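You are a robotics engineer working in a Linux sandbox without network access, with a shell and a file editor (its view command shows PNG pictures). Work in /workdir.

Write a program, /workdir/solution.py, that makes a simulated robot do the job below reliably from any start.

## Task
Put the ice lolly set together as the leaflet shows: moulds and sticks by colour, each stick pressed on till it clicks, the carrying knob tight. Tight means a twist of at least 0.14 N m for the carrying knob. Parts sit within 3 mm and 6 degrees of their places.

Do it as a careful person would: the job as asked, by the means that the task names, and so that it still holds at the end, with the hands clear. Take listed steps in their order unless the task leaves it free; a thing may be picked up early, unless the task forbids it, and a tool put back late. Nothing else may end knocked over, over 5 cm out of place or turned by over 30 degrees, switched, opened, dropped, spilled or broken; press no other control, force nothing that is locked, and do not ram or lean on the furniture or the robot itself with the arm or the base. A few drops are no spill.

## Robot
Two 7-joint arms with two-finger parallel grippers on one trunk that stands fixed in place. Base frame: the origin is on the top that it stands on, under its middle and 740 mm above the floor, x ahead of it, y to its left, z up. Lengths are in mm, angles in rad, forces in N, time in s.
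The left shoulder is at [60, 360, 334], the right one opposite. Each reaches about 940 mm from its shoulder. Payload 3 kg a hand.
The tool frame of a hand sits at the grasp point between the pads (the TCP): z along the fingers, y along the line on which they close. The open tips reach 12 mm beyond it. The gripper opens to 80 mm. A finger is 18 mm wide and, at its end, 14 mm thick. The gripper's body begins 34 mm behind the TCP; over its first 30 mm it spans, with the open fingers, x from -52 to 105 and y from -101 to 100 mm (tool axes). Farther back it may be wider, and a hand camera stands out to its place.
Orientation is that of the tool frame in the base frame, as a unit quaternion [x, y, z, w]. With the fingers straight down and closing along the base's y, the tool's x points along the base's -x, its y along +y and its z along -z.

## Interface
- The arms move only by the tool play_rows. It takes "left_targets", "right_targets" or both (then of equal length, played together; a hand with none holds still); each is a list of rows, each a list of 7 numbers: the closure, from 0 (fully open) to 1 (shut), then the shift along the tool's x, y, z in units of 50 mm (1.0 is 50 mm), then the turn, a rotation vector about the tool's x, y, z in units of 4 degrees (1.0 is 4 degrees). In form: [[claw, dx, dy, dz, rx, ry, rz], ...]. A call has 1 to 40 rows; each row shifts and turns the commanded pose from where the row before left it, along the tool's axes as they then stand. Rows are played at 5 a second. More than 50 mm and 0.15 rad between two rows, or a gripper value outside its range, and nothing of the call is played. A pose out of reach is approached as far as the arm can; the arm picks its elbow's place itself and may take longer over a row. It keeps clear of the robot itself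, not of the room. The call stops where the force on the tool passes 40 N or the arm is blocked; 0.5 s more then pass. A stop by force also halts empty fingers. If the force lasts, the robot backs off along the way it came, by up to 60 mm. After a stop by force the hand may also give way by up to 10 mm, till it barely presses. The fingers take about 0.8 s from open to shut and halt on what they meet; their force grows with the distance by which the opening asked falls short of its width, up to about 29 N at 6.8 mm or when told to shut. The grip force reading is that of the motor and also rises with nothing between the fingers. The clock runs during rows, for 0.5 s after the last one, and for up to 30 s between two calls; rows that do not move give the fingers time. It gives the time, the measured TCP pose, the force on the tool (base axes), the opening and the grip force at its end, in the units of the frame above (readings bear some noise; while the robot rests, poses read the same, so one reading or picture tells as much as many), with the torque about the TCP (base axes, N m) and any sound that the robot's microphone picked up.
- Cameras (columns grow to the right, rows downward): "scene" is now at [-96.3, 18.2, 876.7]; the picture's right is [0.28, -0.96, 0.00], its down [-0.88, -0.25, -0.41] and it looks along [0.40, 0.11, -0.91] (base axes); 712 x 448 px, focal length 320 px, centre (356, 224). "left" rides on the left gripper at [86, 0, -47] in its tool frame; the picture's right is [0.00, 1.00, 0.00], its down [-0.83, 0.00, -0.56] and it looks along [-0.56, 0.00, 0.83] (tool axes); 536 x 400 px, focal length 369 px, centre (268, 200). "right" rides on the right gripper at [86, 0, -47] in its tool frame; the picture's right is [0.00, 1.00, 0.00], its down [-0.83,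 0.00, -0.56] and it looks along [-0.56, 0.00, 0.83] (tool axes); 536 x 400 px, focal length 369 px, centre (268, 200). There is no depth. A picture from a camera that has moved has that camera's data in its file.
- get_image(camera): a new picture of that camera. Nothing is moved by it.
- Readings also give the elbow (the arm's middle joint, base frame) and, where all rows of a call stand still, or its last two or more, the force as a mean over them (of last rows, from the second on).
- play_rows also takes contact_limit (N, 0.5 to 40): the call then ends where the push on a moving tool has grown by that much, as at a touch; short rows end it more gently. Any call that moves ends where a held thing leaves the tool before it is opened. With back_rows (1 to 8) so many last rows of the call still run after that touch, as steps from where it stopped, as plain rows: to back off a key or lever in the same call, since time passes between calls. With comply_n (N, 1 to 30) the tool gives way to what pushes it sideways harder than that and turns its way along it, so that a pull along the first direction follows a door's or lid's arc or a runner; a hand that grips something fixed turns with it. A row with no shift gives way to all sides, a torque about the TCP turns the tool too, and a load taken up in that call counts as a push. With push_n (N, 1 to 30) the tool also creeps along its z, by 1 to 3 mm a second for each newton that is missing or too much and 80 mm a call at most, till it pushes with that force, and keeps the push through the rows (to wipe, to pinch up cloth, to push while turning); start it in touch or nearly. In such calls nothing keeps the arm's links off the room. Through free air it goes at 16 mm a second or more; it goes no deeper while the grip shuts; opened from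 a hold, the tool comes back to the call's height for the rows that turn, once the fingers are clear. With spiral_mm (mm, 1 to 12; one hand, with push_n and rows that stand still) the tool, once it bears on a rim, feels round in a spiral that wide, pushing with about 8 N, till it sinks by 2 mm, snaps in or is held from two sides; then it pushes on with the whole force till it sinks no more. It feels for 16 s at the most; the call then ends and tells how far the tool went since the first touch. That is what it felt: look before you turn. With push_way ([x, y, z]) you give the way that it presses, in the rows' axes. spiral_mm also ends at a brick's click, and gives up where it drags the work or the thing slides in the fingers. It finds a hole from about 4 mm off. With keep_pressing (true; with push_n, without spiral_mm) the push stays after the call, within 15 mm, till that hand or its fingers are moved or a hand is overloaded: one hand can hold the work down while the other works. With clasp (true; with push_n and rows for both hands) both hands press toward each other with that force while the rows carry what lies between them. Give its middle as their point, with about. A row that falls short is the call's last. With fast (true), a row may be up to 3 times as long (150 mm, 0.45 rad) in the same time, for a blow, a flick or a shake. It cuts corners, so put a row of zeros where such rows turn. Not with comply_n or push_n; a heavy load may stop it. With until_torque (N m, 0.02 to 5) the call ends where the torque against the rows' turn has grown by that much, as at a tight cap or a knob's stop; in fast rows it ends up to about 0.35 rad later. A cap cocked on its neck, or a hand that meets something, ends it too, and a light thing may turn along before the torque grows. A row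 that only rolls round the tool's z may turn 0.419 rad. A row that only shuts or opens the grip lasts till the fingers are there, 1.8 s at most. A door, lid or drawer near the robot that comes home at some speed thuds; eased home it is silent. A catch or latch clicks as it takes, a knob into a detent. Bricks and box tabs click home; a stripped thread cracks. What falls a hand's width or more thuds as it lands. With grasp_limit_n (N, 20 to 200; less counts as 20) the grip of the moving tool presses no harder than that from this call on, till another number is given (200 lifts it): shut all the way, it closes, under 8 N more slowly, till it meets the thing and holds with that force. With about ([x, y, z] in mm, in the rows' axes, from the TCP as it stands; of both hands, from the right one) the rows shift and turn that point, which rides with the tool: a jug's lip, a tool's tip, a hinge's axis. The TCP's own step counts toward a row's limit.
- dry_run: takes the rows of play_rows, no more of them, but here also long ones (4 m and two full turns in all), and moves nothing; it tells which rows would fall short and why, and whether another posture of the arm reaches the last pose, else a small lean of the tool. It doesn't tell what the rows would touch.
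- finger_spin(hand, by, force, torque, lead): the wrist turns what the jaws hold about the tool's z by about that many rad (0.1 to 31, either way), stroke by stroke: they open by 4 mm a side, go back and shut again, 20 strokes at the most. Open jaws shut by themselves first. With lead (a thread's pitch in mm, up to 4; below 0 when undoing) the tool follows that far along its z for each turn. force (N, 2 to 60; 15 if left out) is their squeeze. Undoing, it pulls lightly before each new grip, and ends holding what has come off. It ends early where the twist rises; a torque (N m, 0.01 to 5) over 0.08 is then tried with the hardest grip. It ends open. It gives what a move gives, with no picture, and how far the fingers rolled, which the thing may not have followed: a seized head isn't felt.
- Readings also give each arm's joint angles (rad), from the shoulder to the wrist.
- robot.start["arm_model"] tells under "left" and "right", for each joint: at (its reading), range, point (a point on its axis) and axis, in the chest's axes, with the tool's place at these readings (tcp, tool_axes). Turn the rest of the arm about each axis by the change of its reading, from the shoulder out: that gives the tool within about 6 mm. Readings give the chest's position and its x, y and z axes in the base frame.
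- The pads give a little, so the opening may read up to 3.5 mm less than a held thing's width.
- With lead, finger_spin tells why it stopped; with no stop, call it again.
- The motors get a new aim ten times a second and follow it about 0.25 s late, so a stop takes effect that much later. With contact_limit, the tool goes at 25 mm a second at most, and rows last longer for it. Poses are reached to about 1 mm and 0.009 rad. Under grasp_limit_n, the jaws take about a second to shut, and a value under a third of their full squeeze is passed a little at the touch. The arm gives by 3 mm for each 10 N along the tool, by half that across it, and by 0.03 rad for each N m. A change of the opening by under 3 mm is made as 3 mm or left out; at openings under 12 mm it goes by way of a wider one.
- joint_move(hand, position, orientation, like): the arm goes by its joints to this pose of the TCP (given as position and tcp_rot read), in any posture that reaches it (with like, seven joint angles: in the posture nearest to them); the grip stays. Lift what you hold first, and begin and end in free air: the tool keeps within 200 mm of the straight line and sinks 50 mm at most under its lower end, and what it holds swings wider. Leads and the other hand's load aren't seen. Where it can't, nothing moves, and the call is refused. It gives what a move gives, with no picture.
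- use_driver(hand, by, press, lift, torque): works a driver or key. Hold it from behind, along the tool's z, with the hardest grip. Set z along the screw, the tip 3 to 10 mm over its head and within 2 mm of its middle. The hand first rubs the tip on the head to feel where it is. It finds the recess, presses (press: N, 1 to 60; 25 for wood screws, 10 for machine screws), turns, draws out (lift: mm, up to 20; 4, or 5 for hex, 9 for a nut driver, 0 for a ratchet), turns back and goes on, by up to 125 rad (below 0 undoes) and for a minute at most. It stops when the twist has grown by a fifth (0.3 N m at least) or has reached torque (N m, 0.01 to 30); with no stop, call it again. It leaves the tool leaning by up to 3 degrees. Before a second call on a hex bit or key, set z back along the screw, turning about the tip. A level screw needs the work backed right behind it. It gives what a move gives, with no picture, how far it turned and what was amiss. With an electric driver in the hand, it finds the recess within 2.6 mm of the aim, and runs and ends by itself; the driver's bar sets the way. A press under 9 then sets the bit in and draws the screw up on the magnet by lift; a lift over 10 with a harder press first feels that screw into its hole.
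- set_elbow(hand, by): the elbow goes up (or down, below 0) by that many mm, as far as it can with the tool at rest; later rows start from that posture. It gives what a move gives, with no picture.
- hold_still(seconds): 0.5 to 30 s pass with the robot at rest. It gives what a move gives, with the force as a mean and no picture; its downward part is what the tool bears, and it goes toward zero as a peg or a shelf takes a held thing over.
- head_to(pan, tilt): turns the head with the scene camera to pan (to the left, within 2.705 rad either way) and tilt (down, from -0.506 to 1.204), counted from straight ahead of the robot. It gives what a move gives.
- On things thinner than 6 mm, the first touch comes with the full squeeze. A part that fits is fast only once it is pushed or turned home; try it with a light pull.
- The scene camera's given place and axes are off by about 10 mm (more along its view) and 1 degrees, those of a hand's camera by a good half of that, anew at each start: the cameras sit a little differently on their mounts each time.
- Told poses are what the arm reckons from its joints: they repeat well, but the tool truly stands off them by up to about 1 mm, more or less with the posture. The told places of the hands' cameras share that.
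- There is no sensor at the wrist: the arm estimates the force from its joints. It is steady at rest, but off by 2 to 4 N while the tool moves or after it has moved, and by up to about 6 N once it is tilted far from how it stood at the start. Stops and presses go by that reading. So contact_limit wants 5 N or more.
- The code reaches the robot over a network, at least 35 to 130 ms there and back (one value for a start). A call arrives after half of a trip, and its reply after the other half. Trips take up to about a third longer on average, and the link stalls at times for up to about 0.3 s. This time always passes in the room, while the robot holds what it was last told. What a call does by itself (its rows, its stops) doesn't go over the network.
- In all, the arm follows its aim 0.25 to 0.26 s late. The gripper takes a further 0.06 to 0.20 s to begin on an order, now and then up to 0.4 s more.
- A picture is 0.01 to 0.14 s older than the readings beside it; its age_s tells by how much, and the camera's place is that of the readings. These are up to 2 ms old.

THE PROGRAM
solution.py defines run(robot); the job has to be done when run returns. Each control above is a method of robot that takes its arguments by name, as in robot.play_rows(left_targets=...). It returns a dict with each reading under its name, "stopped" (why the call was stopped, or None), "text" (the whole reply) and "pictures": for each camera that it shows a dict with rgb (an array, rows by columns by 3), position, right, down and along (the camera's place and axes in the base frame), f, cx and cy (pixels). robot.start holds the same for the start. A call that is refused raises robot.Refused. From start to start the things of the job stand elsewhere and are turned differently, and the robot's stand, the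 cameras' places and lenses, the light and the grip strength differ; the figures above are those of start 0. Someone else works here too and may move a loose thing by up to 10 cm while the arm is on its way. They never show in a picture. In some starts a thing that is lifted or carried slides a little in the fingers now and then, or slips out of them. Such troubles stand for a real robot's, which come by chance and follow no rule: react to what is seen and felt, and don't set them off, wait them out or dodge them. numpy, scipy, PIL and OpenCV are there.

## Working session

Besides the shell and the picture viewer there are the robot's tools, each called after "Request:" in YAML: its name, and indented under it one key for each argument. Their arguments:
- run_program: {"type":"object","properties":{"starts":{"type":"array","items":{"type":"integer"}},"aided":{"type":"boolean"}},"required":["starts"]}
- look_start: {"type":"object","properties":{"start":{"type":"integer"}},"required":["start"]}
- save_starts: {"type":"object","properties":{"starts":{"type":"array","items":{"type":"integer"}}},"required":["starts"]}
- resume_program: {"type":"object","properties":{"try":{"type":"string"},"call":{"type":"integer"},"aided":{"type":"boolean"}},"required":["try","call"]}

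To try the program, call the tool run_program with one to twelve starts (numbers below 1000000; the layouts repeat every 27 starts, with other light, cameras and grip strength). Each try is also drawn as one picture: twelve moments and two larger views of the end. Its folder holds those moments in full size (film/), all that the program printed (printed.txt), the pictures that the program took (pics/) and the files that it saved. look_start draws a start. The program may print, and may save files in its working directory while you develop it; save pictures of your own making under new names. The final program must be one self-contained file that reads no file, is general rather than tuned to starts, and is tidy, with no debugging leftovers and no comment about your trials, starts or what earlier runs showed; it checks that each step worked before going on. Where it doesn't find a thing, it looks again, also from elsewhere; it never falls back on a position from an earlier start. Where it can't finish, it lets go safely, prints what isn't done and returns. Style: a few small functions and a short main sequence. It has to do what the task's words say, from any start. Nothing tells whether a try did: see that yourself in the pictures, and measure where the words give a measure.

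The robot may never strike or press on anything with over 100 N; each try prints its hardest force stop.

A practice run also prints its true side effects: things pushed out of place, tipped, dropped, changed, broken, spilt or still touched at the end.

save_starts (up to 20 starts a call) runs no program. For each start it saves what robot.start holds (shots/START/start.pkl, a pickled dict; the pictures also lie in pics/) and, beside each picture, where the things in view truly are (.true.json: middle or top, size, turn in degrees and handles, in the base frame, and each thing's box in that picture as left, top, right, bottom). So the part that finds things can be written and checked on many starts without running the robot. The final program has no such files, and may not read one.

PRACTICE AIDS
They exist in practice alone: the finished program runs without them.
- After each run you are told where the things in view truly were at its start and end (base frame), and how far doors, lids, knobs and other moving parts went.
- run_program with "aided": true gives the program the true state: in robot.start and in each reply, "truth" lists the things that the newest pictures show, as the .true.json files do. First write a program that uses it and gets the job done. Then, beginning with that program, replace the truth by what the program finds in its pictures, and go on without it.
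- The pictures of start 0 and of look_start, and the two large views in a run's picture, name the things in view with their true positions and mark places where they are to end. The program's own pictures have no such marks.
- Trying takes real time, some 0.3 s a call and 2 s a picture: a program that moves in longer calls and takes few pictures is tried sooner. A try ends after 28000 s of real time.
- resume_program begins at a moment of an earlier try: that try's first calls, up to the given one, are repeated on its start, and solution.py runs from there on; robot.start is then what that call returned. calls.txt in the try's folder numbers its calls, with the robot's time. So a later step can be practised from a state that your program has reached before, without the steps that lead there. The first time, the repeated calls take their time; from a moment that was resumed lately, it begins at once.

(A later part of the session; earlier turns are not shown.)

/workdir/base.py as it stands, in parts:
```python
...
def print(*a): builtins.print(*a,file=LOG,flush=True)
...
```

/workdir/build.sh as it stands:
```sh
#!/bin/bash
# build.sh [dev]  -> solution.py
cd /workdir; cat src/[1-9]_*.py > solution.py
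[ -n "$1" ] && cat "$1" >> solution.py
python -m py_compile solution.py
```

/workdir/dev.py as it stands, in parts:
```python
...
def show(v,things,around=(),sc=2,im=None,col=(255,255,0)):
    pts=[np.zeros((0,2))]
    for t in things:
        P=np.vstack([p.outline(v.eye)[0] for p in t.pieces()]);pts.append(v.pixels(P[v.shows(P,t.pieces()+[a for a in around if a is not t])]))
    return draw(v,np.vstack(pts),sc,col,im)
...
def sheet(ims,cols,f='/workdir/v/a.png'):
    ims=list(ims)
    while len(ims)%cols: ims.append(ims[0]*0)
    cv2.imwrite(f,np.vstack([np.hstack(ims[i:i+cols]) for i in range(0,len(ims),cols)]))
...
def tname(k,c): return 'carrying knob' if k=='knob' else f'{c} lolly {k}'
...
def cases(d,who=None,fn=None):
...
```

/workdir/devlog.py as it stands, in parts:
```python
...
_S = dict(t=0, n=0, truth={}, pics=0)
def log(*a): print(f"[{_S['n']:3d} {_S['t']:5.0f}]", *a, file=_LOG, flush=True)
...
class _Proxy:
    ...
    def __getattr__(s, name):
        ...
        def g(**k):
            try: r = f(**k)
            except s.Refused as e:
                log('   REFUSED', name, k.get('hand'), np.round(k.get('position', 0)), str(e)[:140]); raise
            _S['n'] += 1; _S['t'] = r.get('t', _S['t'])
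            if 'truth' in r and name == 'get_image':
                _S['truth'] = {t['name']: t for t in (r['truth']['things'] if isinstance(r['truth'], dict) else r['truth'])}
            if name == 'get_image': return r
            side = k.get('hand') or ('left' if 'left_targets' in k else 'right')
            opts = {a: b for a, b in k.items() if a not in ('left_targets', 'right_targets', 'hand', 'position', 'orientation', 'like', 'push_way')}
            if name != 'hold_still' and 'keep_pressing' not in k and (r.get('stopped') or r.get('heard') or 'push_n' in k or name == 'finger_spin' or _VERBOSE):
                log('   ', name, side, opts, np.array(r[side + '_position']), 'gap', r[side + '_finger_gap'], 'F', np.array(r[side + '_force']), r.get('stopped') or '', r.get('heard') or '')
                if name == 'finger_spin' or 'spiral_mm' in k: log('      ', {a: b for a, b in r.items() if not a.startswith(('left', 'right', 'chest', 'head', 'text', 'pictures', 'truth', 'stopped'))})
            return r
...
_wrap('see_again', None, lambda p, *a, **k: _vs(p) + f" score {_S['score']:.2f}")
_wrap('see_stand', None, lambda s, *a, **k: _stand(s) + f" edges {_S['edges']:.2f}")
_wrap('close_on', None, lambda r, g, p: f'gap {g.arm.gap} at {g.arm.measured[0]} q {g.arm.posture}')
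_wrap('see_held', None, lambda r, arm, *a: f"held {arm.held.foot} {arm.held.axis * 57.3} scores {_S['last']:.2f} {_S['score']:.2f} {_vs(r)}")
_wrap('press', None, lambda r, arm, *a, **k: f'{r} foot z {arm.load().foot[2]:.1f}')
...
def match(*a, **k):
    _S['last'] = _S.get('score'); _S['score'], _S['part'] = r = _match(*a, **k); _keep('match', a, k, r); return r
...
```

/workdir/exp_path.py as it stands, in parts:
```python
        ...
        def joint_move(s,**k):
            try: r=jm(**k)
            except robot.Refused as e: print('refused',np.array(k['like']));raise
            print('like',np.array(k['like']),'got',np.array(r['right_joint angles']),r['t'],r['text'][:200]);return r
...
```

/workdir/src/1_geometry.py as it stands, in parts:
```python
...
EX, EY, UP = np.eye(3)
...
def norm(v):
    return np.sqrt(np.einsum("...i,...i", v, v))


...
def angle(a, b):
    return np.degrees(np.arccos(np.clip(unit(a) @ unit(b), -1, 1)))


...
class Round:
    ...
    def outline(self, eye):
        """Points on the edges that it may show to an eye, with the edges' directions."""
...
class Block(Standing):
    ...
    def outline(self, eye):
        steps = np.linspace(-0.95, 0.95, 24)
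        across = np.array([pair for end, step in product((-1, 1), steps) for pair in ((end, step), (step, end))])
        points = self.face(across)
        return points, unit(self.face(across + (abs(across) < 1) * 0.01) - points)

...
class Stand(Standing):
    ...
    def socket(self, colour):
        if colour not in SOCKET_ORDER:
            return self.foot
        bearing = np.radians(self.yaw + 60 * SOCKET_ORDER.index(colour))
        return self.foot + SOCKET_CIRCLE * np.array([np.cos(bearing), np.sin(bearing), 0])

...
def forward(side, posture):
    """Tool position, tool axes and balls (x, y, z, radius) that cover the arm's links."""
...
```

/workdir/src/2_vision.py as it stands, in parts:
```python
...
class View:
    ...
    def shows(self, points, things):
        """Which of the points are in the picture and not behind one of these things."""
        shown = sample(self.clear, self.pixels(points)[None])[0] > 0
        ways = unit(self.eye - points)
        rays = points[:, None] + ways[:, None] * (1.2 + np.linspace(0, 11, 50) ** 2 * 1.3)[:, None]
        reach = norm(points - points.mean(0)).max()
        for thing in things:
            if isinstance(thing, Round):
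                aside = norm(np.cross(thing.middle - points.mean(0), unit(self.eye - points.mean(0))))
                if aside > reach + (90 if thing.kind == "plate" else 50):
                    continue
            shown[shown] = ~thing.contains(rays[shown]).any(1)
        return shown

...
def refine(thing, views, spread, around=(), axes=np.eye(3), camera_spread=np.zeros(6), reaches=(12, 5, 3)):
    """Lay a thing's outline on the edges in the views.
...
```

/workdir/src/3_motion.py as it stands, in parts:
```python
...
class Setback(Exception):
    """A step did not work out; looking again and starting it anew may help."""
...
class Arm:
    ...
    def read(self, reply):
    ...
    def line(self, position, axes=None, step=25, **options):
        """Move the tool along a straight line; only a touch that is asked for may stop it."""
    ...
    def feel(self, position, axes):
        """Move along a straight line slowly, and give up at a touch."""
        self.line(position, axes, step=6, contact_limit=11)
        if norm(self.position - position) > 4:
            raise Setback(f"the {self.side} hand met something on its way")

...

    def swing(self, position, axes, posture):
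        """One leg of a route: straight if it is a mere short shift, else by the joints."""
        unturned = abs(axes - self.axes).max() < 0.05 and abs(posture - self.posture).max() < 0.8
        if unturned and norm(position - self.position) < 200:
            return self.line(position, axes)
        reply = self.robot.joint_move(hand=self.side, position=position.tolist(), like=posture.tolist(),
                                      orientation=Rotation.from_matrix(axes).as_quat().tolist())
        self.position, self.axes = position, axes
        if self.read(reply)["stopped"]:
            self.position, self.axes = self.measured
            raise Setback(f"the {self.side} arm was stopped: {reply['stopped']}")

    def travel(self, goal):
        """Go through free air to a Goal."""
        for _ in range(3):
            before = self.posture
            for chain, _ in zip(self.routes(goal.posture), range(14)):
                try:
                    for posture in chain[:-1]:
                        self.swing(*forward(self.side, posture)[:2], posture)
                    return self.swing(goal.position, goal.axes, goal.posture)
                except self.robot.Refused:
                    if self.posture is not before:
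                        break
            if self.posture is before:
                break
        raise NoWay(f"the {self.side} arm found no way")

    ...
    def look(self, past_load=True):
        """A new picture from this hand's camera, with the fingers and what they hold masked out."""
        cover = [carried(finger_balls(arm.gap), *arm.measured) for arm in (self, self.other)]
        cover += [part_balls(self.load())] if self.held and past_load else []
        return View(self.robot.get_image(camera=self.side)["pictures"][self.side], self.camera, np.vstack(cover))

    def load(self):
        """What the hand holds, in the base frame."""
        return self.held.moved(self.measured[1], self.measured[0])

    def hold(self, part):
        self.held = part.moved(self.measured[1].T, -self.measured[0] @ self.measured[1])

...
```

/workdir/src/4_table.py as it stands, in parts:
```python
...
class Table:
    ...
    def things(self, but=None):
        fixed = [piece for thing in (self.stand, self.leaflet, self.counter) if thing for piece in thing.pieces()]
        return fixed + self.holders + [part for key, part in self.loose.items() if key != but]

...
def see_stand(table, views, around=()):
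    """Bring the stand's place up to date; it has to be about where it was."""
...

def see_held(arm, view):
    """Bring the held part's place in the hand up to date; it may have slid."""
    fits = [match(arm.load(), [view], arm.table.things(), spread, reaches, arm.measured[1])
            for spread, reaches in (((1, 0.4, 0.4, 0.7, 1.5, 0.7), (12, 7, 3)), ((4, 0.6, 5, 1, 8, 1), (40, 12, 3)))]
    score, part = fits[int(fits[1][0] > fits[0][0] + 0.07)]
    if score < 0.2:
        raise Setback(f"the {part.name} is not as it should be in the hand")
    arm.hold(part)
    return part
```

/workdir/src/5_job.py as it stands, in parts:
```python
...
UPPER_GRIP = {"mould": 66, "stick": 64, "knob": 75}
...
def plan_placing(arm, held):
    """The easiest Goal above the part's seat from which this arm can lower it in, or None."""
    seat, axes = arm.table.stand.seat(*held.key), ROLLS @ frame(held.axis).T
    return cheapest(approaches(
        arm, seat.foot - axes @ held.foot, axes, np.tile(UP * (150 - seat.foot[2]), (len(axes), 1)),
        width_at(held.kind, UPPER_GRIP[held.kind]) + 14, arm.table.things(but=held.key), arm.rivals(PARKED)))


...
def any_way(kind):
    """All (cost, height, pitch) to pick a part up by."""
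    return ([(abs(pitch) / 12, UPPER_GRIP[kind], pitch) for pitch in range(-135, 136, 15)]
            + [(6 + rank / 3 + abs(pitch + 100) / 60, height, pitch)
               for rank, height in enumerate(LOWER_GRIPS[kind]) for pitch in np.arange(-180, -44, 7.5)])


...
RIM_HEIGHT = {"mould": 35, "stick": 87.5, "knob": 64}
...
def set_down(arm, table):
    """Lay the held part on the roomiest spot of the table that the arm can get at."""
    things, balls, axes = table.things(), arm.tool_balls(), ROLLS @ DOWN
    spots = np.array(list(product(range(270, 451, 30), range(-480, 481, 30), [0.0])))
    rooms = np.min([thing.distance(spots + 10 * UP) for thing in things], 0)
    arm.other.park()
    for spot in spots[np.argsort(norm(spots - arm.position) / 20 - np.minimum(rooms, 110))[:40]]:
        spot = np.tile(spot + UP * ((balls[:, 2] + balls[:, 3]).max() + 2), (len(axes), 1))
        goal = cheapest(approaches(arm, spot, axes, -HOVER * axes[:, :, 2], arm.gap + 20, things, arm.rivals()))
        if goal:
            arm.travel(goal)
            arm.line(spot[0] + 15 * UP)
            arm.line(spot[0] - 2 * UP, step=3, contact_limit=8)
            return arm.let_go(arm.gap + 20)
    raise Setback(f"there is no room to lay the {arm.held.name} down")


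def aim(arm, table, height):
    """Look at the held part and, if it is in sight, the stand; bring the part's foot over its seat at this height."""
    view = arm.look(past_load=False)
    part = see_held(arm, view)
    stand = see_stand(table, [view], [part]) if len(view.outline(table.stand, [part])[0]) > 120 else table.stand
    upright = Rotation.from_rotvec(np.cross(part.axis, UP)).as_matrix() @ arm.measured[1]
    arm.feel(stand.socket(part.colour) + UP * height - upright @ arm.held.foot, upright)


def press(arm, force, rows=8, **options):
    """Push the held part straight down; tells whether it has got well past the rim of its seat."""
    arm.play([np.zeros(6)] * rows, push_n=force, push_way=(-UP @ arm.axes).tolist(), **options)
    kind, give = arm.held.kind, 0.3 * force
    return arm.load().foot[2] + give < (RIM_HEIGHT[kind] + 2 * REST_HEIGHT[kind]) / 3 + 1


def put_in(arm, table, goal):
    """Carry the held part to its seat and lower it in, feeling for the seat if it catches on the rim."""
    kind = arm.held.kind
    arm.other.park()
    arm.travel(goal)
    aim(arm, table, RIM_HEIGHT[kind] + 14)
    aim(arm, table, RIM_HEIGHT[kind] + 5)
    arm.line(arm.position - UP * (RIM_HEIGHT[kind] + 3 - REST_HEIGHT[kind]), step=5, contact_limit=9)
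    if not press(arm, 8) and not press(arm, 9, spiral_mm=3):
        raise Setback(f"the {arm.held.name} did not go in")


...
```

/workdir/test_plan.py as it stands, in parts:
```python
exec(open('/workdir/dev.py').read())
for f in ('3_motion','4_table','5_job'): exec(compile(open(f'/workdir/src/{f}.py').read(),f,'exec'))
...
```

```bash
cd /workdir; python - <<'E'
s=open('src/3_motion.py').read()
old=s[s.index('    def swing(self'):s.index('    def travel(self')]
new='''    def joint_move(self, position, axes, posture):
        reply = self.robot.joint_move(hand=self.side, position=position.tolist(), like=posture.tolist(),
                                      orientation=Rotation.from_matrix(axes).as_quat().tolist())
        self.position, self.axes = position, axes
        if self.read(reply)["stopped"]:
            self.position, self.axes = self.measured
            raise Setback(f"the {self.side} arm was stopped: {reply['stopped']}")

    def swing(self, position, axes, posture):
        """One leg of a route: straight if it is a mere short shift, else by the joints.

        The joints go in short stages, as over a long one the robot may choose a way of its own.
        """
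        change = abs(posture - self.posture).max()
        if change < 0.8 and abs(axes - self.axes).max() < 0.05 and norm(position - self.position) < 200:
            return self.line(position, axes)
        for stage in np.linspace(self.posture, posture, 2 + int(change / 0.8))[1:-1]:
            self.joint_move(*forward(self.side, stage)[:2], stage)
        self.joint_move(position, axes, posture)

'''
s=s.replace(old,new)
open('src/3_motion.py','w').write(s)
s=open('devlog.py').read()
s=s.replace('''            try: r = f(**k)
''','''            cpu, t0 = _time.process_time() - _S.get('cpu', 0), _S['t']
            try: r = f(**k)
''').replace('''                log('   REFUSED', name, k.get('hand'), np.round(k.get('position', 0)), str(e)[:140]); raise
''','''                log('   REFUSED', name, k.get('hand'), np.round(k.get('position', 0)), np.array(k.get('like')), 'from', _S.get('q' + str(k.get('hand'))), str(e)[:30]); _S['ref'] = 1; raise
            _S['cpu'] = _time.process_time()
            if name == 'joint_move' and 'q' + k['hand'] in _S and not _S.get('ref') and not _S.get('img'):
                q0, q1 = _S['q' + k['hand']], np.array(r[k['hand'] + '_joint angles'])
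                excess = r['t'] - t0 - cpu - 1 - 1.27 * abs(q1 - q0).max()
                off = abs(q1 - k['like'])
                if excess > 0.9 or off[[1, 3, 4, 5, 6]].max() > 0.25 or off.max() > 0.6: log('   DETOUR', k['hand'], f'{excess:.1f} cpu {cpu:.1f}', q0, q1, 'like', np.array(k['like']))
            _S['ref'] = 0; _S['img'] = name == 'get_image' and 't' not in r
            for _s in ('left', 'right'):
                if _s + '_joint angles' in r: _S['q' + _s] = np.array(r[_s + '_joint angles'])
''')
open('devlog.py','w').write(s)
E
grep -n -B9 -A1 "!! " runs/027_start21/log.txt | cut -c1-220 | head -90; python - <<'E'
exec(open('/workdir/dev.py').read())
ims=[]
for c in cases('027_start21',['see_stand','see_held']):
    if c['n'] not in (111,131,398,415,469,470): continue
    g,V=c['a'][:2];around=c['a'][2] if c['fn']=='match' else (c['a'][3] if len(c['a'])>3 else [])
    t,sc=(c['r'][1],c['r'][0]) if c['fn']=='match' else c['r']
    v=V[0];im=show(v,[g],around,col=(0,0,255));im=show(v,[t],around,im=im);im=cv2.resize(im,(536,400),interpolation=cv2.INTER_AREA)
    cv2.putText(im,f"{c['n']} {c['who']} {sc:.2f} n={len(v.outline(t,list(around))[0])}",(3,14),0,.5,(255,255,255),1);ims.append(im)
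sheet(ims[:12],3)
E
```

```text
58-[ 99   173] see_stand -> [206.1  71.    0.4] 281.6 | err [0.1 1. ] 0.6 edges 0.52 
59-[ 99   173] check_seat -> True score 0.49 yellow mould mid [219.1  10.4  50.6] tilt 0.8 | err [0.1 0.4 0.6] true tilt 0 
60-[ 99   173] advance ======== ('mould', 'white')
61-[ 99   173] choose_grasp -> right h66 pitch -30 d0 open 55 cost 5.6 z [-3.8  3.3 -8.7] (3s)
62-[102   180] see_again -> white mould mid [213.7 290.5  42.6] tilt 0.0 | err [0.7 0.5 0.6] true tilt 0 score 0.34 
63-[105   185] close_on -> gap 37.6 at [213.7 290.4  71.4] q [ 0.9  0.7  0.4  1.9  0.5  0.5 -1.7] 
64-[109   191] see_held -> held [33.4  0.8 57. ] [-28.3  -0.6 -49.8] scores 0.28 0.35 white mould mid [148.   91.4 187.5] tilt 0.7 | err [-0.   0.4  1.5] true tilt 1 
65-[109   191] see_stand -> [207.7  71.6   0.7] 280.8 | err [1.7 1.6] -0.2 edges 0.62 
66-[111   196] see_held -> held [33.6  0.9 56.7] [-28.4  -0.8 -49.8] scores 0.23 0.24 white mould mid [148.8  91.9  87.2] tilt 0.4 | err [0.8 0.9 1.2] true tilt 1 
67:[111   196] !! see_stand the stand is not where it was
68-[127   223] find_block -> leaflet [512.   25.8   0. ] -0 
--
70-[127   223] find_block -> stick holder [ 290.2 -168.8    0. ] 0 
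71-[127   223] take_stock -> missing [] stand [206.   71.2   0. ] 281.5 | err [-0.   1.2] 0.5 
72-      carrying knob [358.9 343.9  31.3] 82
73-      red stick [ 185.4 -290.3   22.7] 120
74-      white stick [ 330.5 -238.8   52.5] 20 (15s)
75-[127   223] advance ======== ('mould', 'white')
76-[129   242] see_held -> held [33.3  0.1 56.4] [-28.1  -0.3 -50. ] scores 0.33 0.36 white mould mid [146.8  90.8 187.6] tilt 0.6 | err [0.8 0.8 1.6] true tilt 1 
77-[129   242] see_stand -> [207.5  71.7   0.8] 280.7 | err [1.5 1.7] -0.3 edges 0.62 
78-[131   247] see_held -> held [33.1  0.  56.3] [-27.8  -0.6 -50.1] scores 0.22 0.22 white mould mid [148.5  92.1  87.4] tilt 0.4 | err [0.5 1.1 1.4] true tilt 1 
79:[131   247] !! see_stand the stand is not where it was
80-[147   274] find_block -> leaflet [511.9  25.2   0. ] -0 
81-[147   274] find_block -> mould holder [287.6 291.8   0. ] -90 
82-[147   274] find_block -> stick holder [ 290.1 -169.     0. ] 0 
83-[147   274] take_stock -> missing [] stand [205.8  71.    0. ] 281.5 | err [-0.2  1. ] 0.5 
84-      carrying knob [358.8 343.8  31.4] 81
85-      red stick [ 184.4 -290.4   22.8] 123
86-      white stick [ 330.1 -238.5   51.6] 13 (16s)
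87-[147   274] advance ======== ('mould', 'white')
88-[150   297]     play_rows right {'contact_limit': 8} [ 450.4 -359.9   63. ] gap 37.3 F [0.  0.4 1.2] stopped in row 6 (right hand): the force on the tool changed by as much as was asked; the commanded pose now lies on
89:[152   299] !! start_part the white mould was laid down to be taken anew
90-[169   324] find_block -> leaflet [512.1  36.6   0. ] -0 
--
196-[347   659] hand_over -> score 0.50 red stick mid [409.9  16.  372.2] tilt 43.0 | err [0.9 2.  0.2] true tilt 44 
197-[348   662]    REFUSED joint_move right [173. 216. 455.] it found no way there; nothing moved
198-[349   664]    REFUSED joint_move right [159.  30. 214.] it found no way there; nothing moved
199-[349   664]    REFUSED joint_move right [159.  30. 214.] it found no way there; nothing moved
200-[349   664]    REFUSED joint_move right [229.  30. 254.] it found no way there; nothing moved
201-[349   664]    REFUSED joint_move right [229.  30. 254.] it found no way there; nothing moved
202-[349   664]    REFUSED joint_move right [229.  30. 254.] it found no way there; nothing moved
203-[349   664]    REFUSED joint_move right [229.  30. 254.] it found no way there; nothing moved
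204-[350   667]    REFUSED joint_move right [159.  30. 214.] it found no way there; nothing moved
205:[350   667] !! put_in the right arm found no way
206-[365   692] find_block -> leaflet [512.2  36.5   0. ] -0 
--
223-[376   721]     play_rows right {'push_n': 14} [158.9  29.  108. ] gap 15.2 F [-0.2 -0.9 13.8]  snap
224-[376   721] press -> True foot z 44.6 
225-[379   724] see_stand -> [205.3  70.3   1.4] 281.0 | err [0.3 0.3] -0.0 edges 0.53 
226-[379   724] check_seat -> True score 0.56 red stick mid [158.6  30.   84.2] tilt 0.8 | err [0.6 1.  1.2] true tilt 0 
227-[379   724] advance ======== ('knob', 'grey')
228-[386   740] see_again -> carrying knob mid [359.3 343.1  31.3] tilt 80.7 | err [0.3 1.1 0.3] true tilt 81 score 0.51 
229-[386   740] choose_grasp -> right h75 pitch 60 d0 open 56 cost 9.0 z [ 3.2  1.5 -9.3] (3s)
230-[391   755] see_again -> carrying knob mid [360.4 343.4  31. ] tilt 81.2 | err [ 1.4  1.4 -0. ] true tilt 81 score 0.43 
231-[394   760] close_on -> gap 36.6 at [328.5 332.8  36.4] q [ 1.3  0.9 -0.   1.5 -0.5  0.5  1.4] 
232:[398   765] !! see_held the carrying knob is not as it should be in the hand
233-[413   790] find_block -> leaflet [512.   25.7   0. ] -0 
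234-[413   790] find_block -> mould holder [287.7 291.8   0. ] 0 
235-[413   790] find_block -> stick holder [ 290.2 -168.9    0. ] 0 
236-[413   790] take_stock -> missing [] stand [204.9  70.9   0. ] 281.0 | err [-0.1  0.9] 0.0  (4s)
237-[413   790] advance ======== ('knob', 'grey')
238-[415   795] see_held -> held [-65.2  -0.   38.9] [ 48.5   0.2 -30.4] scores 0.20 0.18 carrying knob mid [205.5  71.7 190.2] tilt 2.1 | err [ 1.5 -0.3 -1.8] true tilt 0 
239:[415   795] !! see_stand the stand is not where it was
240-[430   821] find_block -> leaflet [512.   25.8   0. ] -0 
241-[430   821] find_block -> mould holder [287.8 291.7   0. ] -90 
242-[430   821] find_block -> stick holder [ 290.1 -168.9    0. ] 0 
243-[430   821] take_stock -> missing [] stand [205.   70.8   0. ] 281.0 | err [-0.   0.8] 0.0  (3s)
244-[430   821] advance ======== ('knob', 'grey')
245:[436   833] !! start_part the carrying knob was laid down to be taken anew
246-[454   860] find_block -> leaflet [512.1  36.4   0. ] -0 
--
249-[454   860] take_stock -> missing [] stand [205.   70.9   0. ] 281.1 | err [-0.   0.9] 0.1 
250-      carrying knob [ 469.8 -322.7   15.8] 80 (6s)
251-[454   860] advance ======== ('knob', 'grey')
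252-[460   876] see_again -> carrying knob mid [ 469.5 -323.8   15.1] tilt 80.9 | err [0.5 0.2 0.1] true tilt 81 score 0.40 
253-[460   876] choose_grasp -> right h75 pitch -30 d0 open 56 cost 6.7 z [ 5.   5.9 -6.3] 
254-[463   883] see_again -> carrying knob mid [ 468.2 -324.1   14.9] tilt 81.2 | err [-0.8 -0.1 -0.1] true tilt 81 score 0.43 
255-[466   887] close_on -> gap 36.3 at [ 445.9 -349.7   20.4] q [-0.8  0.5  0.5  2.6  1.9  0.6  0.1] 
256-[470   897] see_held -> held [38.3  0.  64.8] [-29.6  -0.5 -49. ] scores 0.52 0.54 carrying knob mid [204.3  71.1 191. ] tilt 1.0 | err [-0.7  0.1  0. ] true tilt 1 
257-[470   897] see_stand -> [206.5  70.1   1.2] 280.1 | err [1.5 0.1] -0.9 edges 0.43 
258:[472   901] !! see_held the carrying knob is not as it should be in the hand
259:[488   927] !! find_block the leaflet is not to be seen
260:[503   949] !! find_block the leaflet is not to be seen
261:[518   970] !! find_block the leaflet is not to be seen
262:[533   993] !! find_block the leaflet is not to be seen
263-[536  1000]     play_rows right {'contact_limit': 8} [ 450.3 -359.3   70. ] gap 36.3 F [2.1 0.6 1.8] stopped in row 6 (right hand): the force on the tool changed by as much as was asked; the commanded pose now lies o
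```

View /workdir/v/a.png

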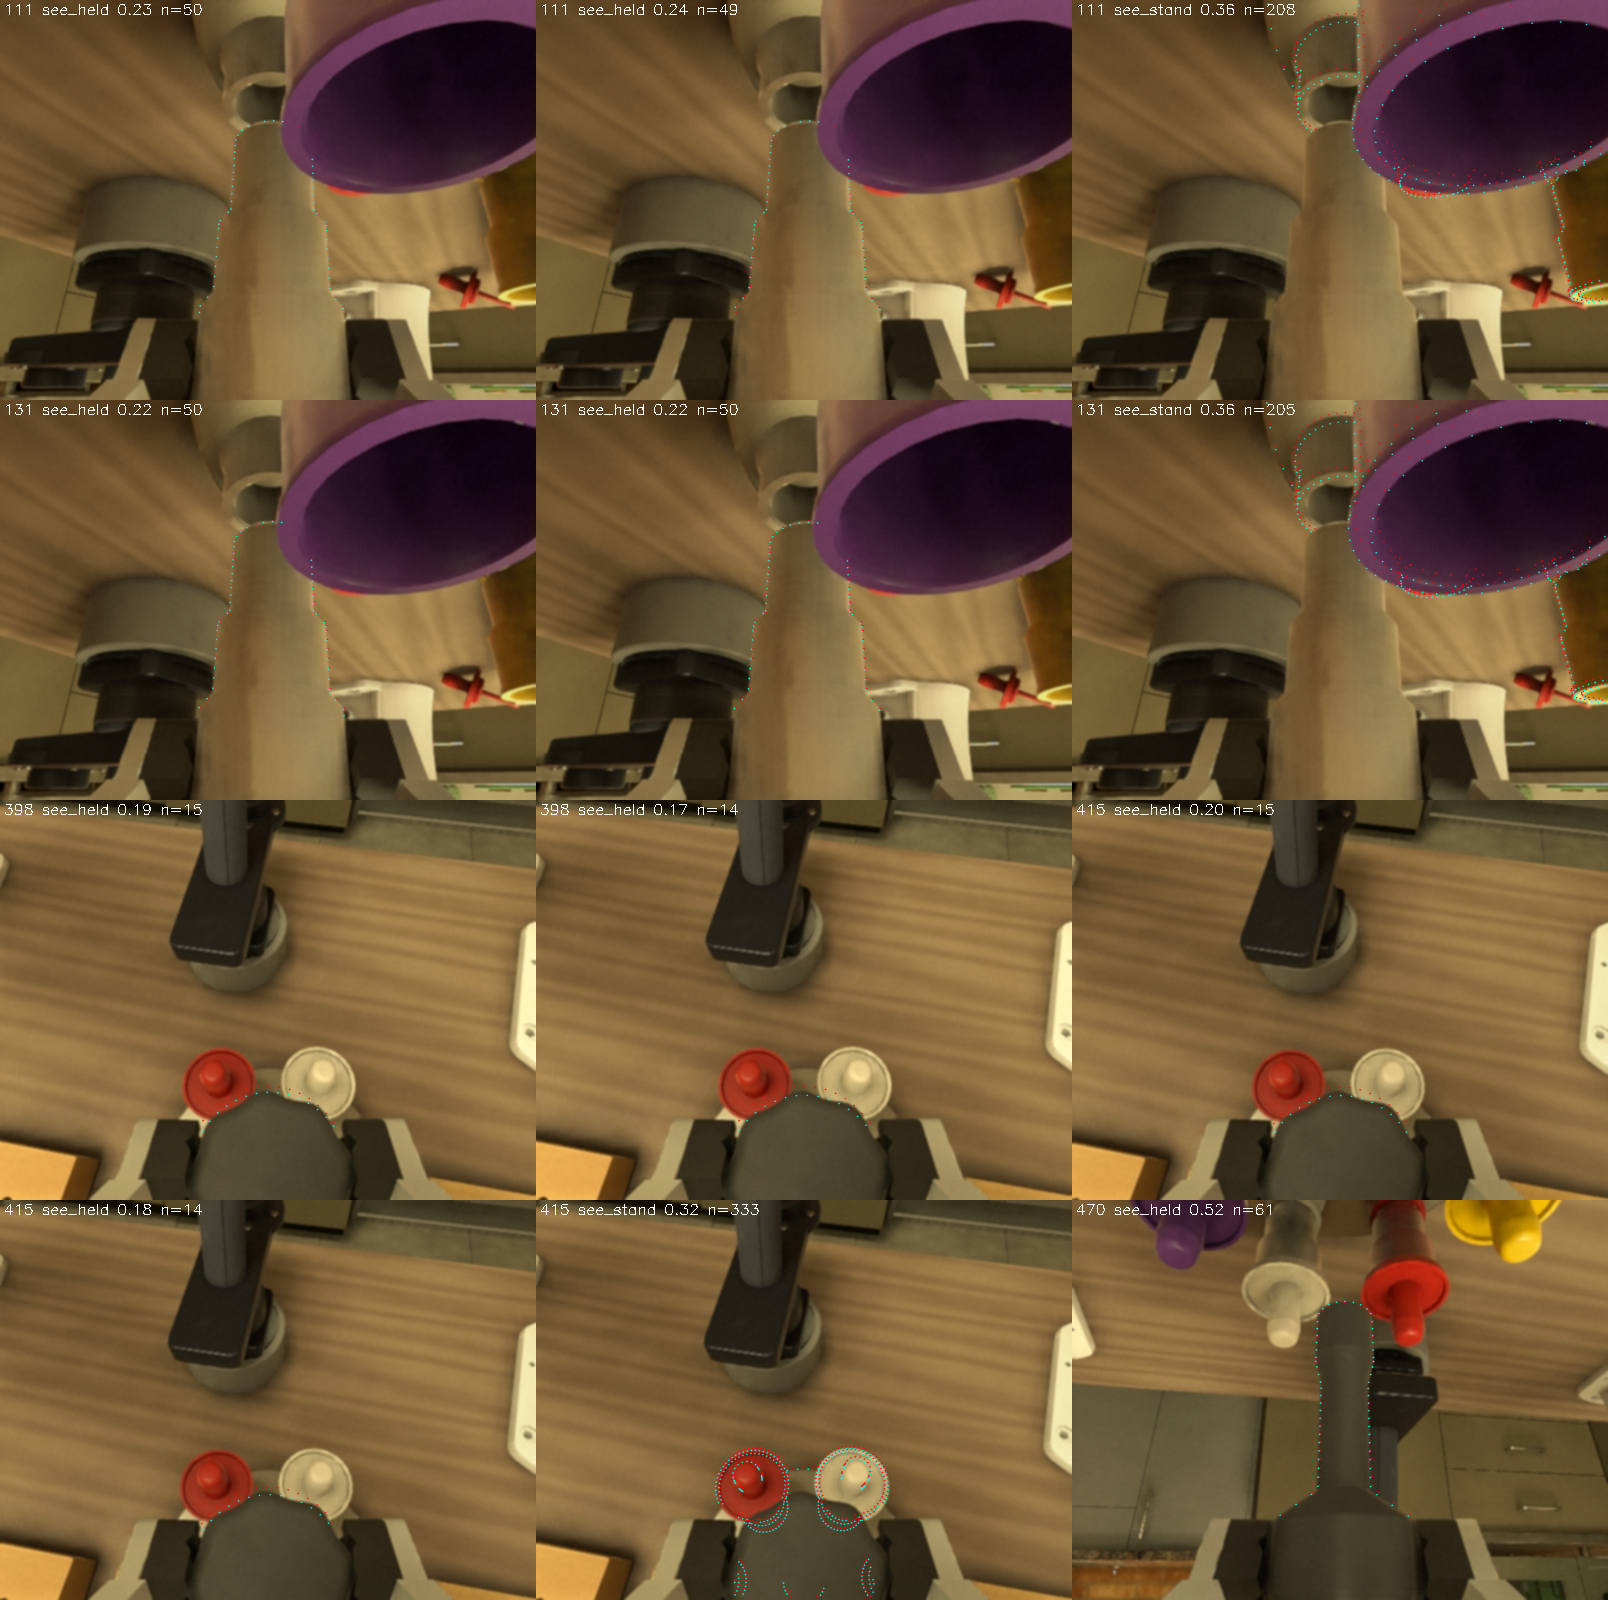

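```bash
cd /workdir && cat > /tmp/held.py <<'E'
exec(open('/workdir/dev.py').read())
import os
rows=[]
for d in sorted(glob.glob('/workdir/runs/0[12]*')):
    if not os.path.exists(d+'/cases.pkl'): continue
    C=[c for c in cases(d.split('/')[-1],['see_held','<listcomp>'],'match')]
    for a,b in zip(C[::2],C[1::2]):
        g=a['a'][0];t=a['truth'].get(tname(g.kind,g.colour))
        if not t: continue
        axes=a['a'][5];loc=axes.T@g.axis;pitch=np.degrees(np.arctan2(loc[0],-loc[2]))
        def e(p): return np.append(axes.T@(p.middle-t['centre']),angle(p.axis,UP)-t['tilt'])
        n,w=a['r'][1],b['r'][1]
        rows.append((d[-11:],a['n'],g.kind,g.colour,round(pitch),e(g),e(n),e(w),a['r'][0],b['r'][0],angle(n.axis,w.axis),norm(n.foot-w.foot)))
print(len(rows))
np.set_printoptions(precision=1)
for r in rows:
    if abs(r[5]).max()>4 or r[9]>r[8]+.07 and r[11]>2 or min(r[8],max(r[8],r[9]))<.24: print(*r[:8],'%.2f %.2f'%r[8:10],'%.0f %.1f'%r[10:])
for k in ('mould','stick','knob'):
  for p in (-45,-30,-15,0,15,30,60):
    R=[r for r in rows if r[2]==k and abs(r[4]-p)<7.5]
    if R: print(k,p,len(R),'guess',np.mean([r[5] for r in R],0),np.std([r[5] for r in R],0),'narrow',np.mean([r[6] for r in R],0),np.std([r[6] for r in R],0),'wide',np.mean([r[7] for r in R],0),np.std([r[7] for r in R],0))
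E
python /tmp/held.py
```

```text
323
/018_start3 89 mould purple 0 [-1.6  0.4 -0.2  0.1] [-1.4  0.4 -1.   0.8] [ 1.5  0.3 -4.9  0.2] 0.37 0.49 1 4.4
/018_start3 91 mould purple 0 [ 0.4 -0.2 -4.2  0.2] [ 0.7 -0.1 -4.1  0.2] [ 0.6 -0.1 -4.   0.1] 0.47 0.47 0 0.1
/018_start3 124 mould white 0 [ 0.3  0.3 -0.6  0.1] [-0.9 -0.2 -1.   0.3] [-0.4 -0.2 -1.5  0.3] 0.23 0.24 0 0.6
/018_start3 141 mould red 15 [-1.7  0.2  1.4  0.1] [-2.2  0.1  0.5  0.7] [ 0.   0.1 -1.8  0.6] 0.41 0.50 1 2.9
/021_start0 39 mould blue -30 [-2.2 -0.2  2.2 -0.8] [-2.2 -0.7  1.9 -0.1] [ 0.1 -1.2 -2.  -0.3] 0.47 0.61 1 4.0
021_start15 130 mould red -14 [ 0.4  0.4 -1.   0.2] [-0.4  0.4 -0.9  0.4] [-2.1  0.5  1.4  1.5] 0.50 0.60 1 2.3
021_start15 218 stick yellow 0 [-2.8  0.1  2.6 -0.9] [-3.1 -0.6  2.2  0.7] [-1.2 -0.7 -1.4  0.7] 0.41 0.51 3 3.6
021_start18 39 mould blue 0 [-1.3 -0.2  0.9  0.2] [-1.3 -0.5  0.   0.8] [ 0.2 -0.6 -1.9  0.7] 0.43 0.53 1 2.0
021_start18 134 mould white 0 [-1.1  0.7 -1.6  0. ] [-0.6  0.5 -1.6  0.3] [-0.5  0.5 -1.7  0.4] 0.24 0.23 0 0.1
021_start18 151 mould red 15 [-2.3 -0.   1.9  0.1] [-2.4  0.3  1.5  2.3] [-0.4  0.2 -2.   0.7] 0.32 0.44 3 3.9
021_start18 255 stick white 0 [ 1.1  0.1 -4.3 -0.9] [ 1.8  0.2 -3.8 -0.6] [ 1.1  0.3 -2.7 -0.3] 0.22 0.22 0 1.2
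/023_start0 39 mould blue -30 [-2.4 -0.7  1.6  0.2] [-2.3 -0.9  1.4  0.4] [-0.5 -1.3 -2.4  0.6] 0.49 0.65 0 4.5
/023_start0 57 mould green -30 [-3.7 -0.2  2.1  0.2] [-2.6 -0.7  2.1  1.1] [ 0.4 -0.8 -2.8  1.6] 0.48 0.59 3 4.3
/023_start0 75 mould purple -15 [-1.3 -0.1 -0.4 -0.8] [-0.9 -1.  -1.1 -0.1] [ 0.7 -1.  -3.6  0.4] 0.47 0.62 1 2.6
023_start18 195 mould red 15 [-1.5  0.1  1.5 -1.8] [-1.6  0.2  1.1 -1.3] [ 0.5  0.2 -2.4  0.1] 0.35 0.42 3 4.0
023_start18 298 stick white 0 [ 1.1  0.1 -3.6  0.2] [ 2.   0.2 -2.9  0.2] [ 1.3  0.2 -2.   0.4] 0.23 0.24 0 1.0
023_start21 39 mould blue 0 [-1.5 -0.3  1.1  0.3] [-2.1 -0.5  0.   0.7] [ 0.  -0.4 -2.6  1.2] 0.35 0.45 2 2.8
023_start21 56 mould green 0 [0.  0.2 0.9 0.3] [-1.1 -0.4 -0.2  0.7] [ 0.5 -0.4 -2.3  1. ] 0.42 0.49 2 2.2
023_start21 73 mould purple -15 [-1.8 -0.6  0.3 -0.8] [-1.9 -0.7  0.  -0.4] [ 0.1 -1.  -2.6  0.6] 0.43 0.52 2 2.4
023_start21 91 mould yellow -15 [ 0.3 -0.1 -0.3  0.2] [-0.5 -0.5 -0.7  0.9] [ 1.4 -1.  -3.1  1.5] 0.43 0.57 2 2.1
023_start21 130 mould white 30 [-1.2  1.  -2.1  0.2] [-0.8  0.9 -2.1  0.5] [-0.7  0.9 -2.1  0.5] 0.22 0.22 0 0.1
023_start21 162 stick blue 15 [ 0.8 -0.5 -3.9  0.1] [ 0.3  0.1 -3.6  3.2] [-2.5  0.3 -1.7  7.6] 0.35 0.48 4 5.5
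023_start21 164 stick blue 23 [-3.3  0.8 -1.4 -6.7] [-3.2  0.6 -1.5 -5.4] [-6.7  0.7  0.7  2.8] 0.43 0.31 11 10.2
023_start21 200 stick purple 15 [ 1.   0.2 -4.   0.1] [ 0.6  0.3 -3.9  1.8] [-0.4  0.4 -3.9  5.1] 0.41 0.39 3 3.1
/023_start9 39 mould blue -30 [-2.1  0.7  1.2 -0.7] [-2.2  1.   1.1  0.4] [-0.1  0.5 -2.6 -0. ] 0.50 0.67 1 3.6
/023_start9 94 mould yellow -31 [-1.3  1.   0.9 -0.9] [-1.2  0.8  0.8 -0.7] [ 1.1  0.3 -3.3  1.3] 0.50 0.60 2 3.6
/023_start9 109 mould white -15 [-0.2  0.3 -1.4  0. ] [-0.2  0.1 -2.1  0.5] [ 1.1  0.  -4.6  0.5] 0.44 0.54 0 2.7
/023_start9 111 mould white -15 [ 1.8  0.1 -4.2  0.1] [ 1.4  0.4 -4.5  0.2] [ 1.8  0.4 -5.   0.7] 0.50 0.51 1 0.4
/023_start9 197 stick yellow 15 [-0.2 -0.3  1.2 -2.8] [-0.9  0.1  0.9 -3. ] [ 1.2 -0.2 -4.4  4.8] 0.32 0.42 8 7.6
/023_start9 199 stick yellow 23 [ 1.1  0.6 -4.6 -4.7] [ 1.2  0.3 -4.5 -4.6] [ 0.9  0.3 -4.  -4.4] 0.45 0.46 1 0.7
/027_start0 39 mould blue -30 [-2.6 -0.5  2.   0.1] [-2.2 -0.5  1.9  0.7] [-0.3 -1.  -1.7  0.2] 0.48 0.60 1 3.8
/027_start0 96 mould yellow -14 [-0.4 -1.  -1.   0.3] [-0.3 -1.1 -1.3  0.2] [ 1.2 -1.3 -3.5  0.8] 0.54 0.61 1 2.3
/027_start0 165 stick green 16 [ 0.3 -0.2 -1.8 -0.7] [ 2.4  0.2 -1.4  0.8] [-0.2 -0.3 -0.3 -0.4] 0.34 0.53 2 2.0
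/027_start0 198 stick yellow 15 [-1.6  0.8  2.5  0.1] [-3.2  1.2  2.6  2.6] [-2.8  1.1 -4.2 19.7] 0.33 0.44 17 15.2
/027_start0 200 stick yellow 35 [ -2.5   0.2  -3.8 -18.4] [ -2.7   0.6  -3.9 -17.9] [ -1.4  -0.   -2.1 -18.2] 0.41 0.31 0 2.4
/027_start0 241 stick yellow 0 [ 3.5 -0.2 -1.5 -4.9] [ 2.5 -0.2 -1.3 -2.6] [ 1.8 -0.2 -1.5 -0.3] 0.41 0.46 2 2.3
027_start21 73 mould purple -15 [-1.5 -0.1 -0.4  0.3] [-1.4 -0.3 -0.8  1.5] [ 0.7 -0.7 -3.3  1.2] 0.42 0.53 3 2.2
027_start21 111 mould white -30 [ 0.3  0.3 -1.4 -0.8] [ 0.4  0.3 -1.6 -0.6] [ 0.7  0.2 -2.3 -0.6] 0.23 0.24 0 0.6
027_start21 131 mould white -29 [ 0.4  0.1 -1.7 -0.9] [ 0.3 -0.2 -1.9 -0.6] [ 0.5 -0.2 -2.3 -0. ] 0.22 0.22 1 0.3
027_start21 314 stick white 30 [-0.2 -0.2 -2.5 -6.9] [ 0.6  0.9 -2.2 -4.8] [-1.2  1.   0.  -5.1] 0.29 0.33 0 2.8
027_start21 316 stick white 32 [ 1.1  0.4 -2.1 -4.9] [ 1.   0.5 -1.9 -4.2] [-0.6  0.6  0.3 -4.5] 0.29 0.30 1 2.8
027_start21 398 knob grey 60 [-1.1  0.3  0.1  0. ] [-1.9  0.5 -0.1  1.6] [-1.   0.4 -1.4  2. ] 0.19 0.17 1 1.5
027_start21 415 knob grey 60 [-1.2 -0.7 -0.1  0. ] [-2.3 -0.6 -0.3  2.1] [-2.  -0.6 -0.6  1.7] 0.20 0.18 0 0.6
027_start21 472 knob grey -31 [ 0.2 -1.  -1.2 -0.7] [ 0.3 -0.6 -1.3 -0.6] [ 0.4 -0.6 -2.3  0.9] 0.18 0.19 2 1.4
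/027_start4 56 mould green 0 [-0.8  0.4  0.6 -0.8] [-1.2  0.1 -0.  -0.4] [ 0.1  0.  -1.8 -0.4] 0.46 0.56 0 2.0
/027_start4 90 mould yellow 0 [-0.9  0.2  0.5 -0.8] [-1.7  0.2 -0.2 -0.2] [-0.1  0.1 -2.4  0.2] 0.43 0.54 1 2.6
/027_start4 257 stick red 0 [-1.6 -0.   1.3 -2.9] [-2.6  0.3  1.1 -2.3] [-1.5  0.4 -1.6  0.4] 0.44 0.54 3 2.9
/027_start9 39 mould blue -30 [-1.9  0.   1.6 -0.7] [-1.9  0.4  1.4 -0.6] [ 0.1 -0.  -2.4  0.2] 0.48 0.66 1 3.8
/027_start9 74 mould purple -15 [-1.2  0.1 -0.5  0.1] [-1.3  0.  -0.8  0.9] [ 0.1 -0.2 -2.9  1.6] 0.42 0.52 1 2.2
/027_start9 94 mould yellow -31 [-1.9  0.1  1.2 -0.7] [-1.6  0.4  0.9 -0.9] [ 1.1 -0.2 -3.6  1.6] 0.48 0.62 3 4.0
/027_start9 109 mould white -15 [ 0.2  0.1 -1.7 -0.7] [ 0.3  0.5 -2.2 -0.4] [ 1.3  0.4 -4.4 -0.4] 0.45 0.54 0 2.4
/027_start9 111 mould white -15 [ 1.6  0.1 -4.  -0.7] [ 1.6  0.3 -4.1 -0.4] [ 1.8  0.2 -4.4 -0.3] 0.50 0.50 0 0.2
/027_start9 197 stick yellow 15 [-0.2 -0.5  1.4  0.2] [-1.9  0.1  1.4  2.4] [-1.8 -0.  -4.8 18.9] 0.31 0.43 16 14.6
/027_start9 199 stick yellow 34 [ -1.6  -0.   -4.7 -17.5] [ -1.5  -0.3  -4.6 -16.7] [ -2.   -0.3  -4.5 -15. ] 0.43 0.41 2 1.5
/027_start9 240 stick yellow 0 [ 2.7  0.1 -2.3 -4.9] [ 1.6  0.  -2.2 -3.3] [ 0.7  0.1 -2.7  0.1] 0.39 0.45 3 3.2
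/027_start9 260 stick white 0 [ 0.2  0.1 -4.3  0.1] [ 1.5  0.7 -4.   0.5] [ 1.3  0.7 -3.8  0.4] 0.49 0.49 0 0.3
mould -30 29 guess [-1.1 -0.1  0.2 -0.3] [1.2 0.7 1.7 0.6] narrow [-1.3 -0.1  0.1  0.1] [1.1 0.8 1.7 0.7] wide [-0.6 -0.2 -1.3  0.8] [1.3 0.8 1.6 0.7]
mould -15 26 guess [ 0.  -0.4 -1.6 -0.3] [1.  0.6 1.2 0.6] narrow [ 0.  -0.5 -1.8  0.1] [0.9 0.7 1.1 0.6] wide [ 0.8 -0.6 -3.   0.5] [0.8 0.7 1.3 0.8]
mould 0 78 guess [-0.8 -0.  -0.6 -0.3] [0.9 0.6 1.1 0.6] narrow [-0.8 -0.  -1.1  0.1] [0.9 0.6 0.9 0.5] wide [ 0.1 -0.1 -2.2  0.3] [0.8 0.6 0.7 0.5]
mould 15 16 guess [-0.8 -0.1 -0.5 -0.2] [1.1 0.4 1.4 0.6] narrow [-0.9 -0.2 -0.8  0.2] [1.1 0.5 1.2 0.8] wide [ 0.2 -0.2 -2.2  0.3] [0.7 0.5 0.4 0.4]
mould 30 6 guess [-1.5  0.4 -1.3  0.1] [0.5 0.4 0.5 0.4] narrow [-1.4  0.5 -1.5  0.2] [0.6 0.5 0.6 0.3] wide [-0.8  0.5 -2.1  0.2] [0.4 0.6 0.9 0.3]
stick -15 10 guess [-0.3  0.1 -1.  -0.2] [0.8 0.6 0.7 0.5] narrow [-0.5 -0.  -1.1  0.1] [0.6 0.8 0.6 0.6] wide [-0.2 -0.  -1.5  0.1] [0.5 0.8 0.6 0.6]
stick 0 112 guess [ 0.3 -0.1 -1.8 -0.5] [1.2 0.6 1.1 0.9] narrow [ 0.1 -0.1 -1.8 -0.1] [1.1 0.7 1.  0.8] wide [ 0.1 -0.1 -1.8  0.1] [1.  0.7 0.8 0.7]
stick 15 14 guess [ 0.  -0.  -1.7 -0.6] [0.7 0.4 1.9 1. ] narrow [-0.5  0.2 -1.6  0.5] [1.2 0.4 1.9 1.8] wide [-2.   0.1 -2.6  9.4] [1.8 0.4 1.3 7. ]
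stick 30 8 guess [-0.7  0.3 -2.8 -7.5] [1.5 0.3 1.3 6.5] narrow [-0.7  0.5 -2.7 -6.5] [1.6 0.4 1.3 6.7] wide [-1.8  0.5 -1.4 -5. ] [2.  0.4 1.8 7.4]
knob -45 6 guess [ 0.   0.1 -1.3 -0.1] [0.8 0.7 0.6 0.5] narrow [ 0.5  0.3 -1.3  0.2] [0.8 0.9 0.5 0.4] wide [ 0.5  0.3 -1.3  0.8] [0.5 0.9 0.2 0.3]
knob -30 2 guess [-0.2 -0.4 -0.3 -0.7] [0.4 0.5 0.9 0. ] narrow [-0.1 -0.4 -0.5 -0.3] [0.4 0.2 0.8 0.3] wide [ 0.2 -0.4 -1.5  0.2] [0.2 0.2 0.9 0.6]
knob -15 2 guess [ 0.4  0.7 -0.3 -0.4] [0.2 0.5 0.2 0.5] narrow [ 0.3  0.9 -0.3 -0. ] [0.  0.1 0.2 0.7] wide [ 0.2  0.9 -0.2  0.2] [0.2 0.1 0.1 0.9]
knob 0 10 guess [-0.7  0.   0.3 -0.4] [1.  0.4 1.2 0.6] narrow [-0.8  0.   0.2  0.1] [1.1 0.3 1.  0.5] wide [-0.9  0.   0.3  0.2] [0.9 0.3 0.7 0.6]
knob 60 2 guess [-1.2 -0.2 -0.   0. ] [0.1 0.5 0.1 0. ] narrow [-2.1 -0.  -0.2  1.8] [0.2 0.5 0.1 0.2] wide [-1.5 -0.1 -1.   1.8] [0.5 0.5 0.4 0.2]
```

```bash
cd /workdir && python - <<'E'
s=open('src/2_vision.py').read()
s=s.replace('''        rays = points[:, None] + ways[:, None] * (1.2 + np.linspace(0, 11, 50) ** 2 * 1.3)[:, None]
''','''        far = min(norm(self.eye - points.mean(0)), 240)
        rays = points[:, None] + ways[:, None] * (1.2 + far * np.linspace(0, 1, 56) ** 2)[:, None]
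''')
open('src/2_vision.py','w').write(s)
E
cat > /tmp/st.py <<'E'
exec(open('/workdir/dev.py').read())
from multiprocessing import Pool
cv2.setNumThreads(1)
def job(run):
    rng=np.random.default_rng(1);out=[]
    for c in list(cases(run,['see_stand'],'refine')):
        g,V,sp,around=c['a'][:4]
        good,e=refine(g,V,sp,around,reaches=(24,8,3))
        d=rng.choice([5,8,12,18,25,40,60,100]);a=rng.random()*6.3
        m,f=refine(replace(good,foot=good.foot+d*np.array([np.cos(a),np.sin(a),0])),V,sp,around,reaches=(24,8,3))
        out.append((run,c['n'],len(V[0].outline(good,list(around))[0]),e,d,f,norm(m.foot-good.foot)))
    return out
with Pool(4) as p: R=sum(p.map(job,['027_start21','027_start0','027_start4','023_start18','021_start11','021_start15']),[])
print('true',sorted((round(r[3],2),r[2]) for r in R)[:14])
for d in (5,8,12,18,25,40,60,100):
    A=[r for r in R if r[4]==d];W=[r for r in A if r[6]>2]
    print(d,len(A),'wrong',len(W),sorted([(round(float(r[5]),2),r[2],round(r[6])) for r in W])[::-1][:5])
E
nproc; OMP_NUM_THREADS=1 python /tmp/st.py 2>&1 | sed 's/np.float64//g'
```

```text
2
true [((0.23), 1286), ((0.35), 212), ((0.37), 205), ((0.41), 563), ((0.42), 1203), ((0.43), 296), ((0.43), 578), ((0.44), 695), ((0.45), 1066), ((0.46), 987), ((0.47), 221), ((0.47), 321), ((0.47), 367), ((0.47), 1015)]
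5 42 wrong 0 []
8 29 wrong 0 []
12 47 wrong 1 [(0.08, 205, 21)]
18 35 wrong 28 [(0.35, 897, 3), (0.32, 1432, 4), (0.3, 1424, 4), (0.3, 836, 3), (0.26, 1421, 4)]
25 36 wrong 36 [(0.18, 221, 33), (0.17, 974, 30), (0.16, 1423, 19), (0.16, 1403, 35), (0.15, 1253, 34)]
40 17 wrong 17 [(0.16, 1398, 34), (0.14, 1265, 38), (0.14, 1217, 43), (0.14, 1149, 41), (0.14, 774, 34)]
60 42 wrong 42 [(0.41, 456, 59), (0.31, 597, 62), (0.31, 522, 62), (0.29, 489, 65), (0.26, 1304, 62)]
100 31 wrong 31 [(0.4, 1268, 107), (0.39, 1352, 108), (0.33, 1190, 107), (0.3, 891, 107), (0.28, 1238, 107)]
```

```bash
cd /workdir && python - <<'E'
s=open('src/4_table.py').read()
old=s[s.index('def see_held'):]
new='''def see_held(arm, view):
    """Bring the held part's place in the hand up to date; it may have slid, but that takes good evidence."""
    (score, part), (slid_score, slid) = (
        match(arm.load(), [view], arm.table.things(), spread, reaches, arm.measured[1])
        for spread, reaches in (((1, 0.4, 0.4, 0.7, 1.5, 0.7), (12, 7, 3)), ((4, 0.6, 5, 1, 8, 1), (40, 12, 3))))
    if slid_score > score + 0.06 + min(angle(part.axis, slid.axis) / 120, 0.1):
        score, part = slid_score, slid
    if score < 0.15:
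        raise Setback(f"the {part.name} is not as it should be in the hand")
    arm.hold(part)
    return part
'''
s=s.replace(old,new)
open('src/4_table.py','w').write(s)

s=open('src/5_job.py').read()
old=s[s.index('def aim('):s.index('def press(')]
new='''def aim(arm, table, height, stand_checked=False):
    """Look at the held part and the stand, and bring the part's foot over its seat at this height."""
    view = arm.look(past_load=False)
    part = see_held(arm, view)
    try:
        stand = see_stand(table, [view], [part])
    except Setback:
        stand = table.stand
        if not stand_checked and len(view.outline(stand, [part])[0]) > 120:
            raise
    upright = Rotation.from_rotvec(np.cross(part.axis, UP)).as_matrix() @ arm.measured[1]
    arm.feel(stand.socket(part.colour) + UP * height - upright @ arm.held.foot, upright)


'''
s=s.replace(old,new)
s=s.replace("aim(arm, table, RIM_HEIGHT[kind] + 5)","aim(arm, table, RIM_HEIGHT[kind] + 5, stand_checked=True)")
s=s.replace('''    """The easiest Goal above the part's seat from which this arm can lower it in, or None."""
''','''    """The easiest Goal above the part's seat from which this arm can lower it in, or None."""
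    if held.axis[0] > 0.6:
        return None  # the camera would see the part only end on
''')
s=s.replace('''    """All (cost, height, pitch) to pick a part up by."""
    return ([(abs(pitch) / 12, UPPER_GRIP[kind], pitch) for pitch in range(-135, 136, 15)]
''','''    """All (cost, height, pitch) to pick a part up by; at a pitch above 0 the camera sees little of its foot."""
    return ([(abs(pitch) / 12 + (pitch > 0) * (3 if kind == "stick" else 1), UPPER_GRIP[kind], pitch)
             for pitch in range(-135, 136, 15)]
''')
s=s.replace('''    spots = np.array(list(product(range(270, 451, 30), range(-480, 481, 30), [0.0])))
''','''    spots = np.array(list(product(range(270, 451, 30), range(-450, 451, 30), [0.0]))) + table.leaflet.foot * EY
''')
open('src/5_job.py','w').write(s)
E
./build.sh devlog.py
```

```text
(no output)
```

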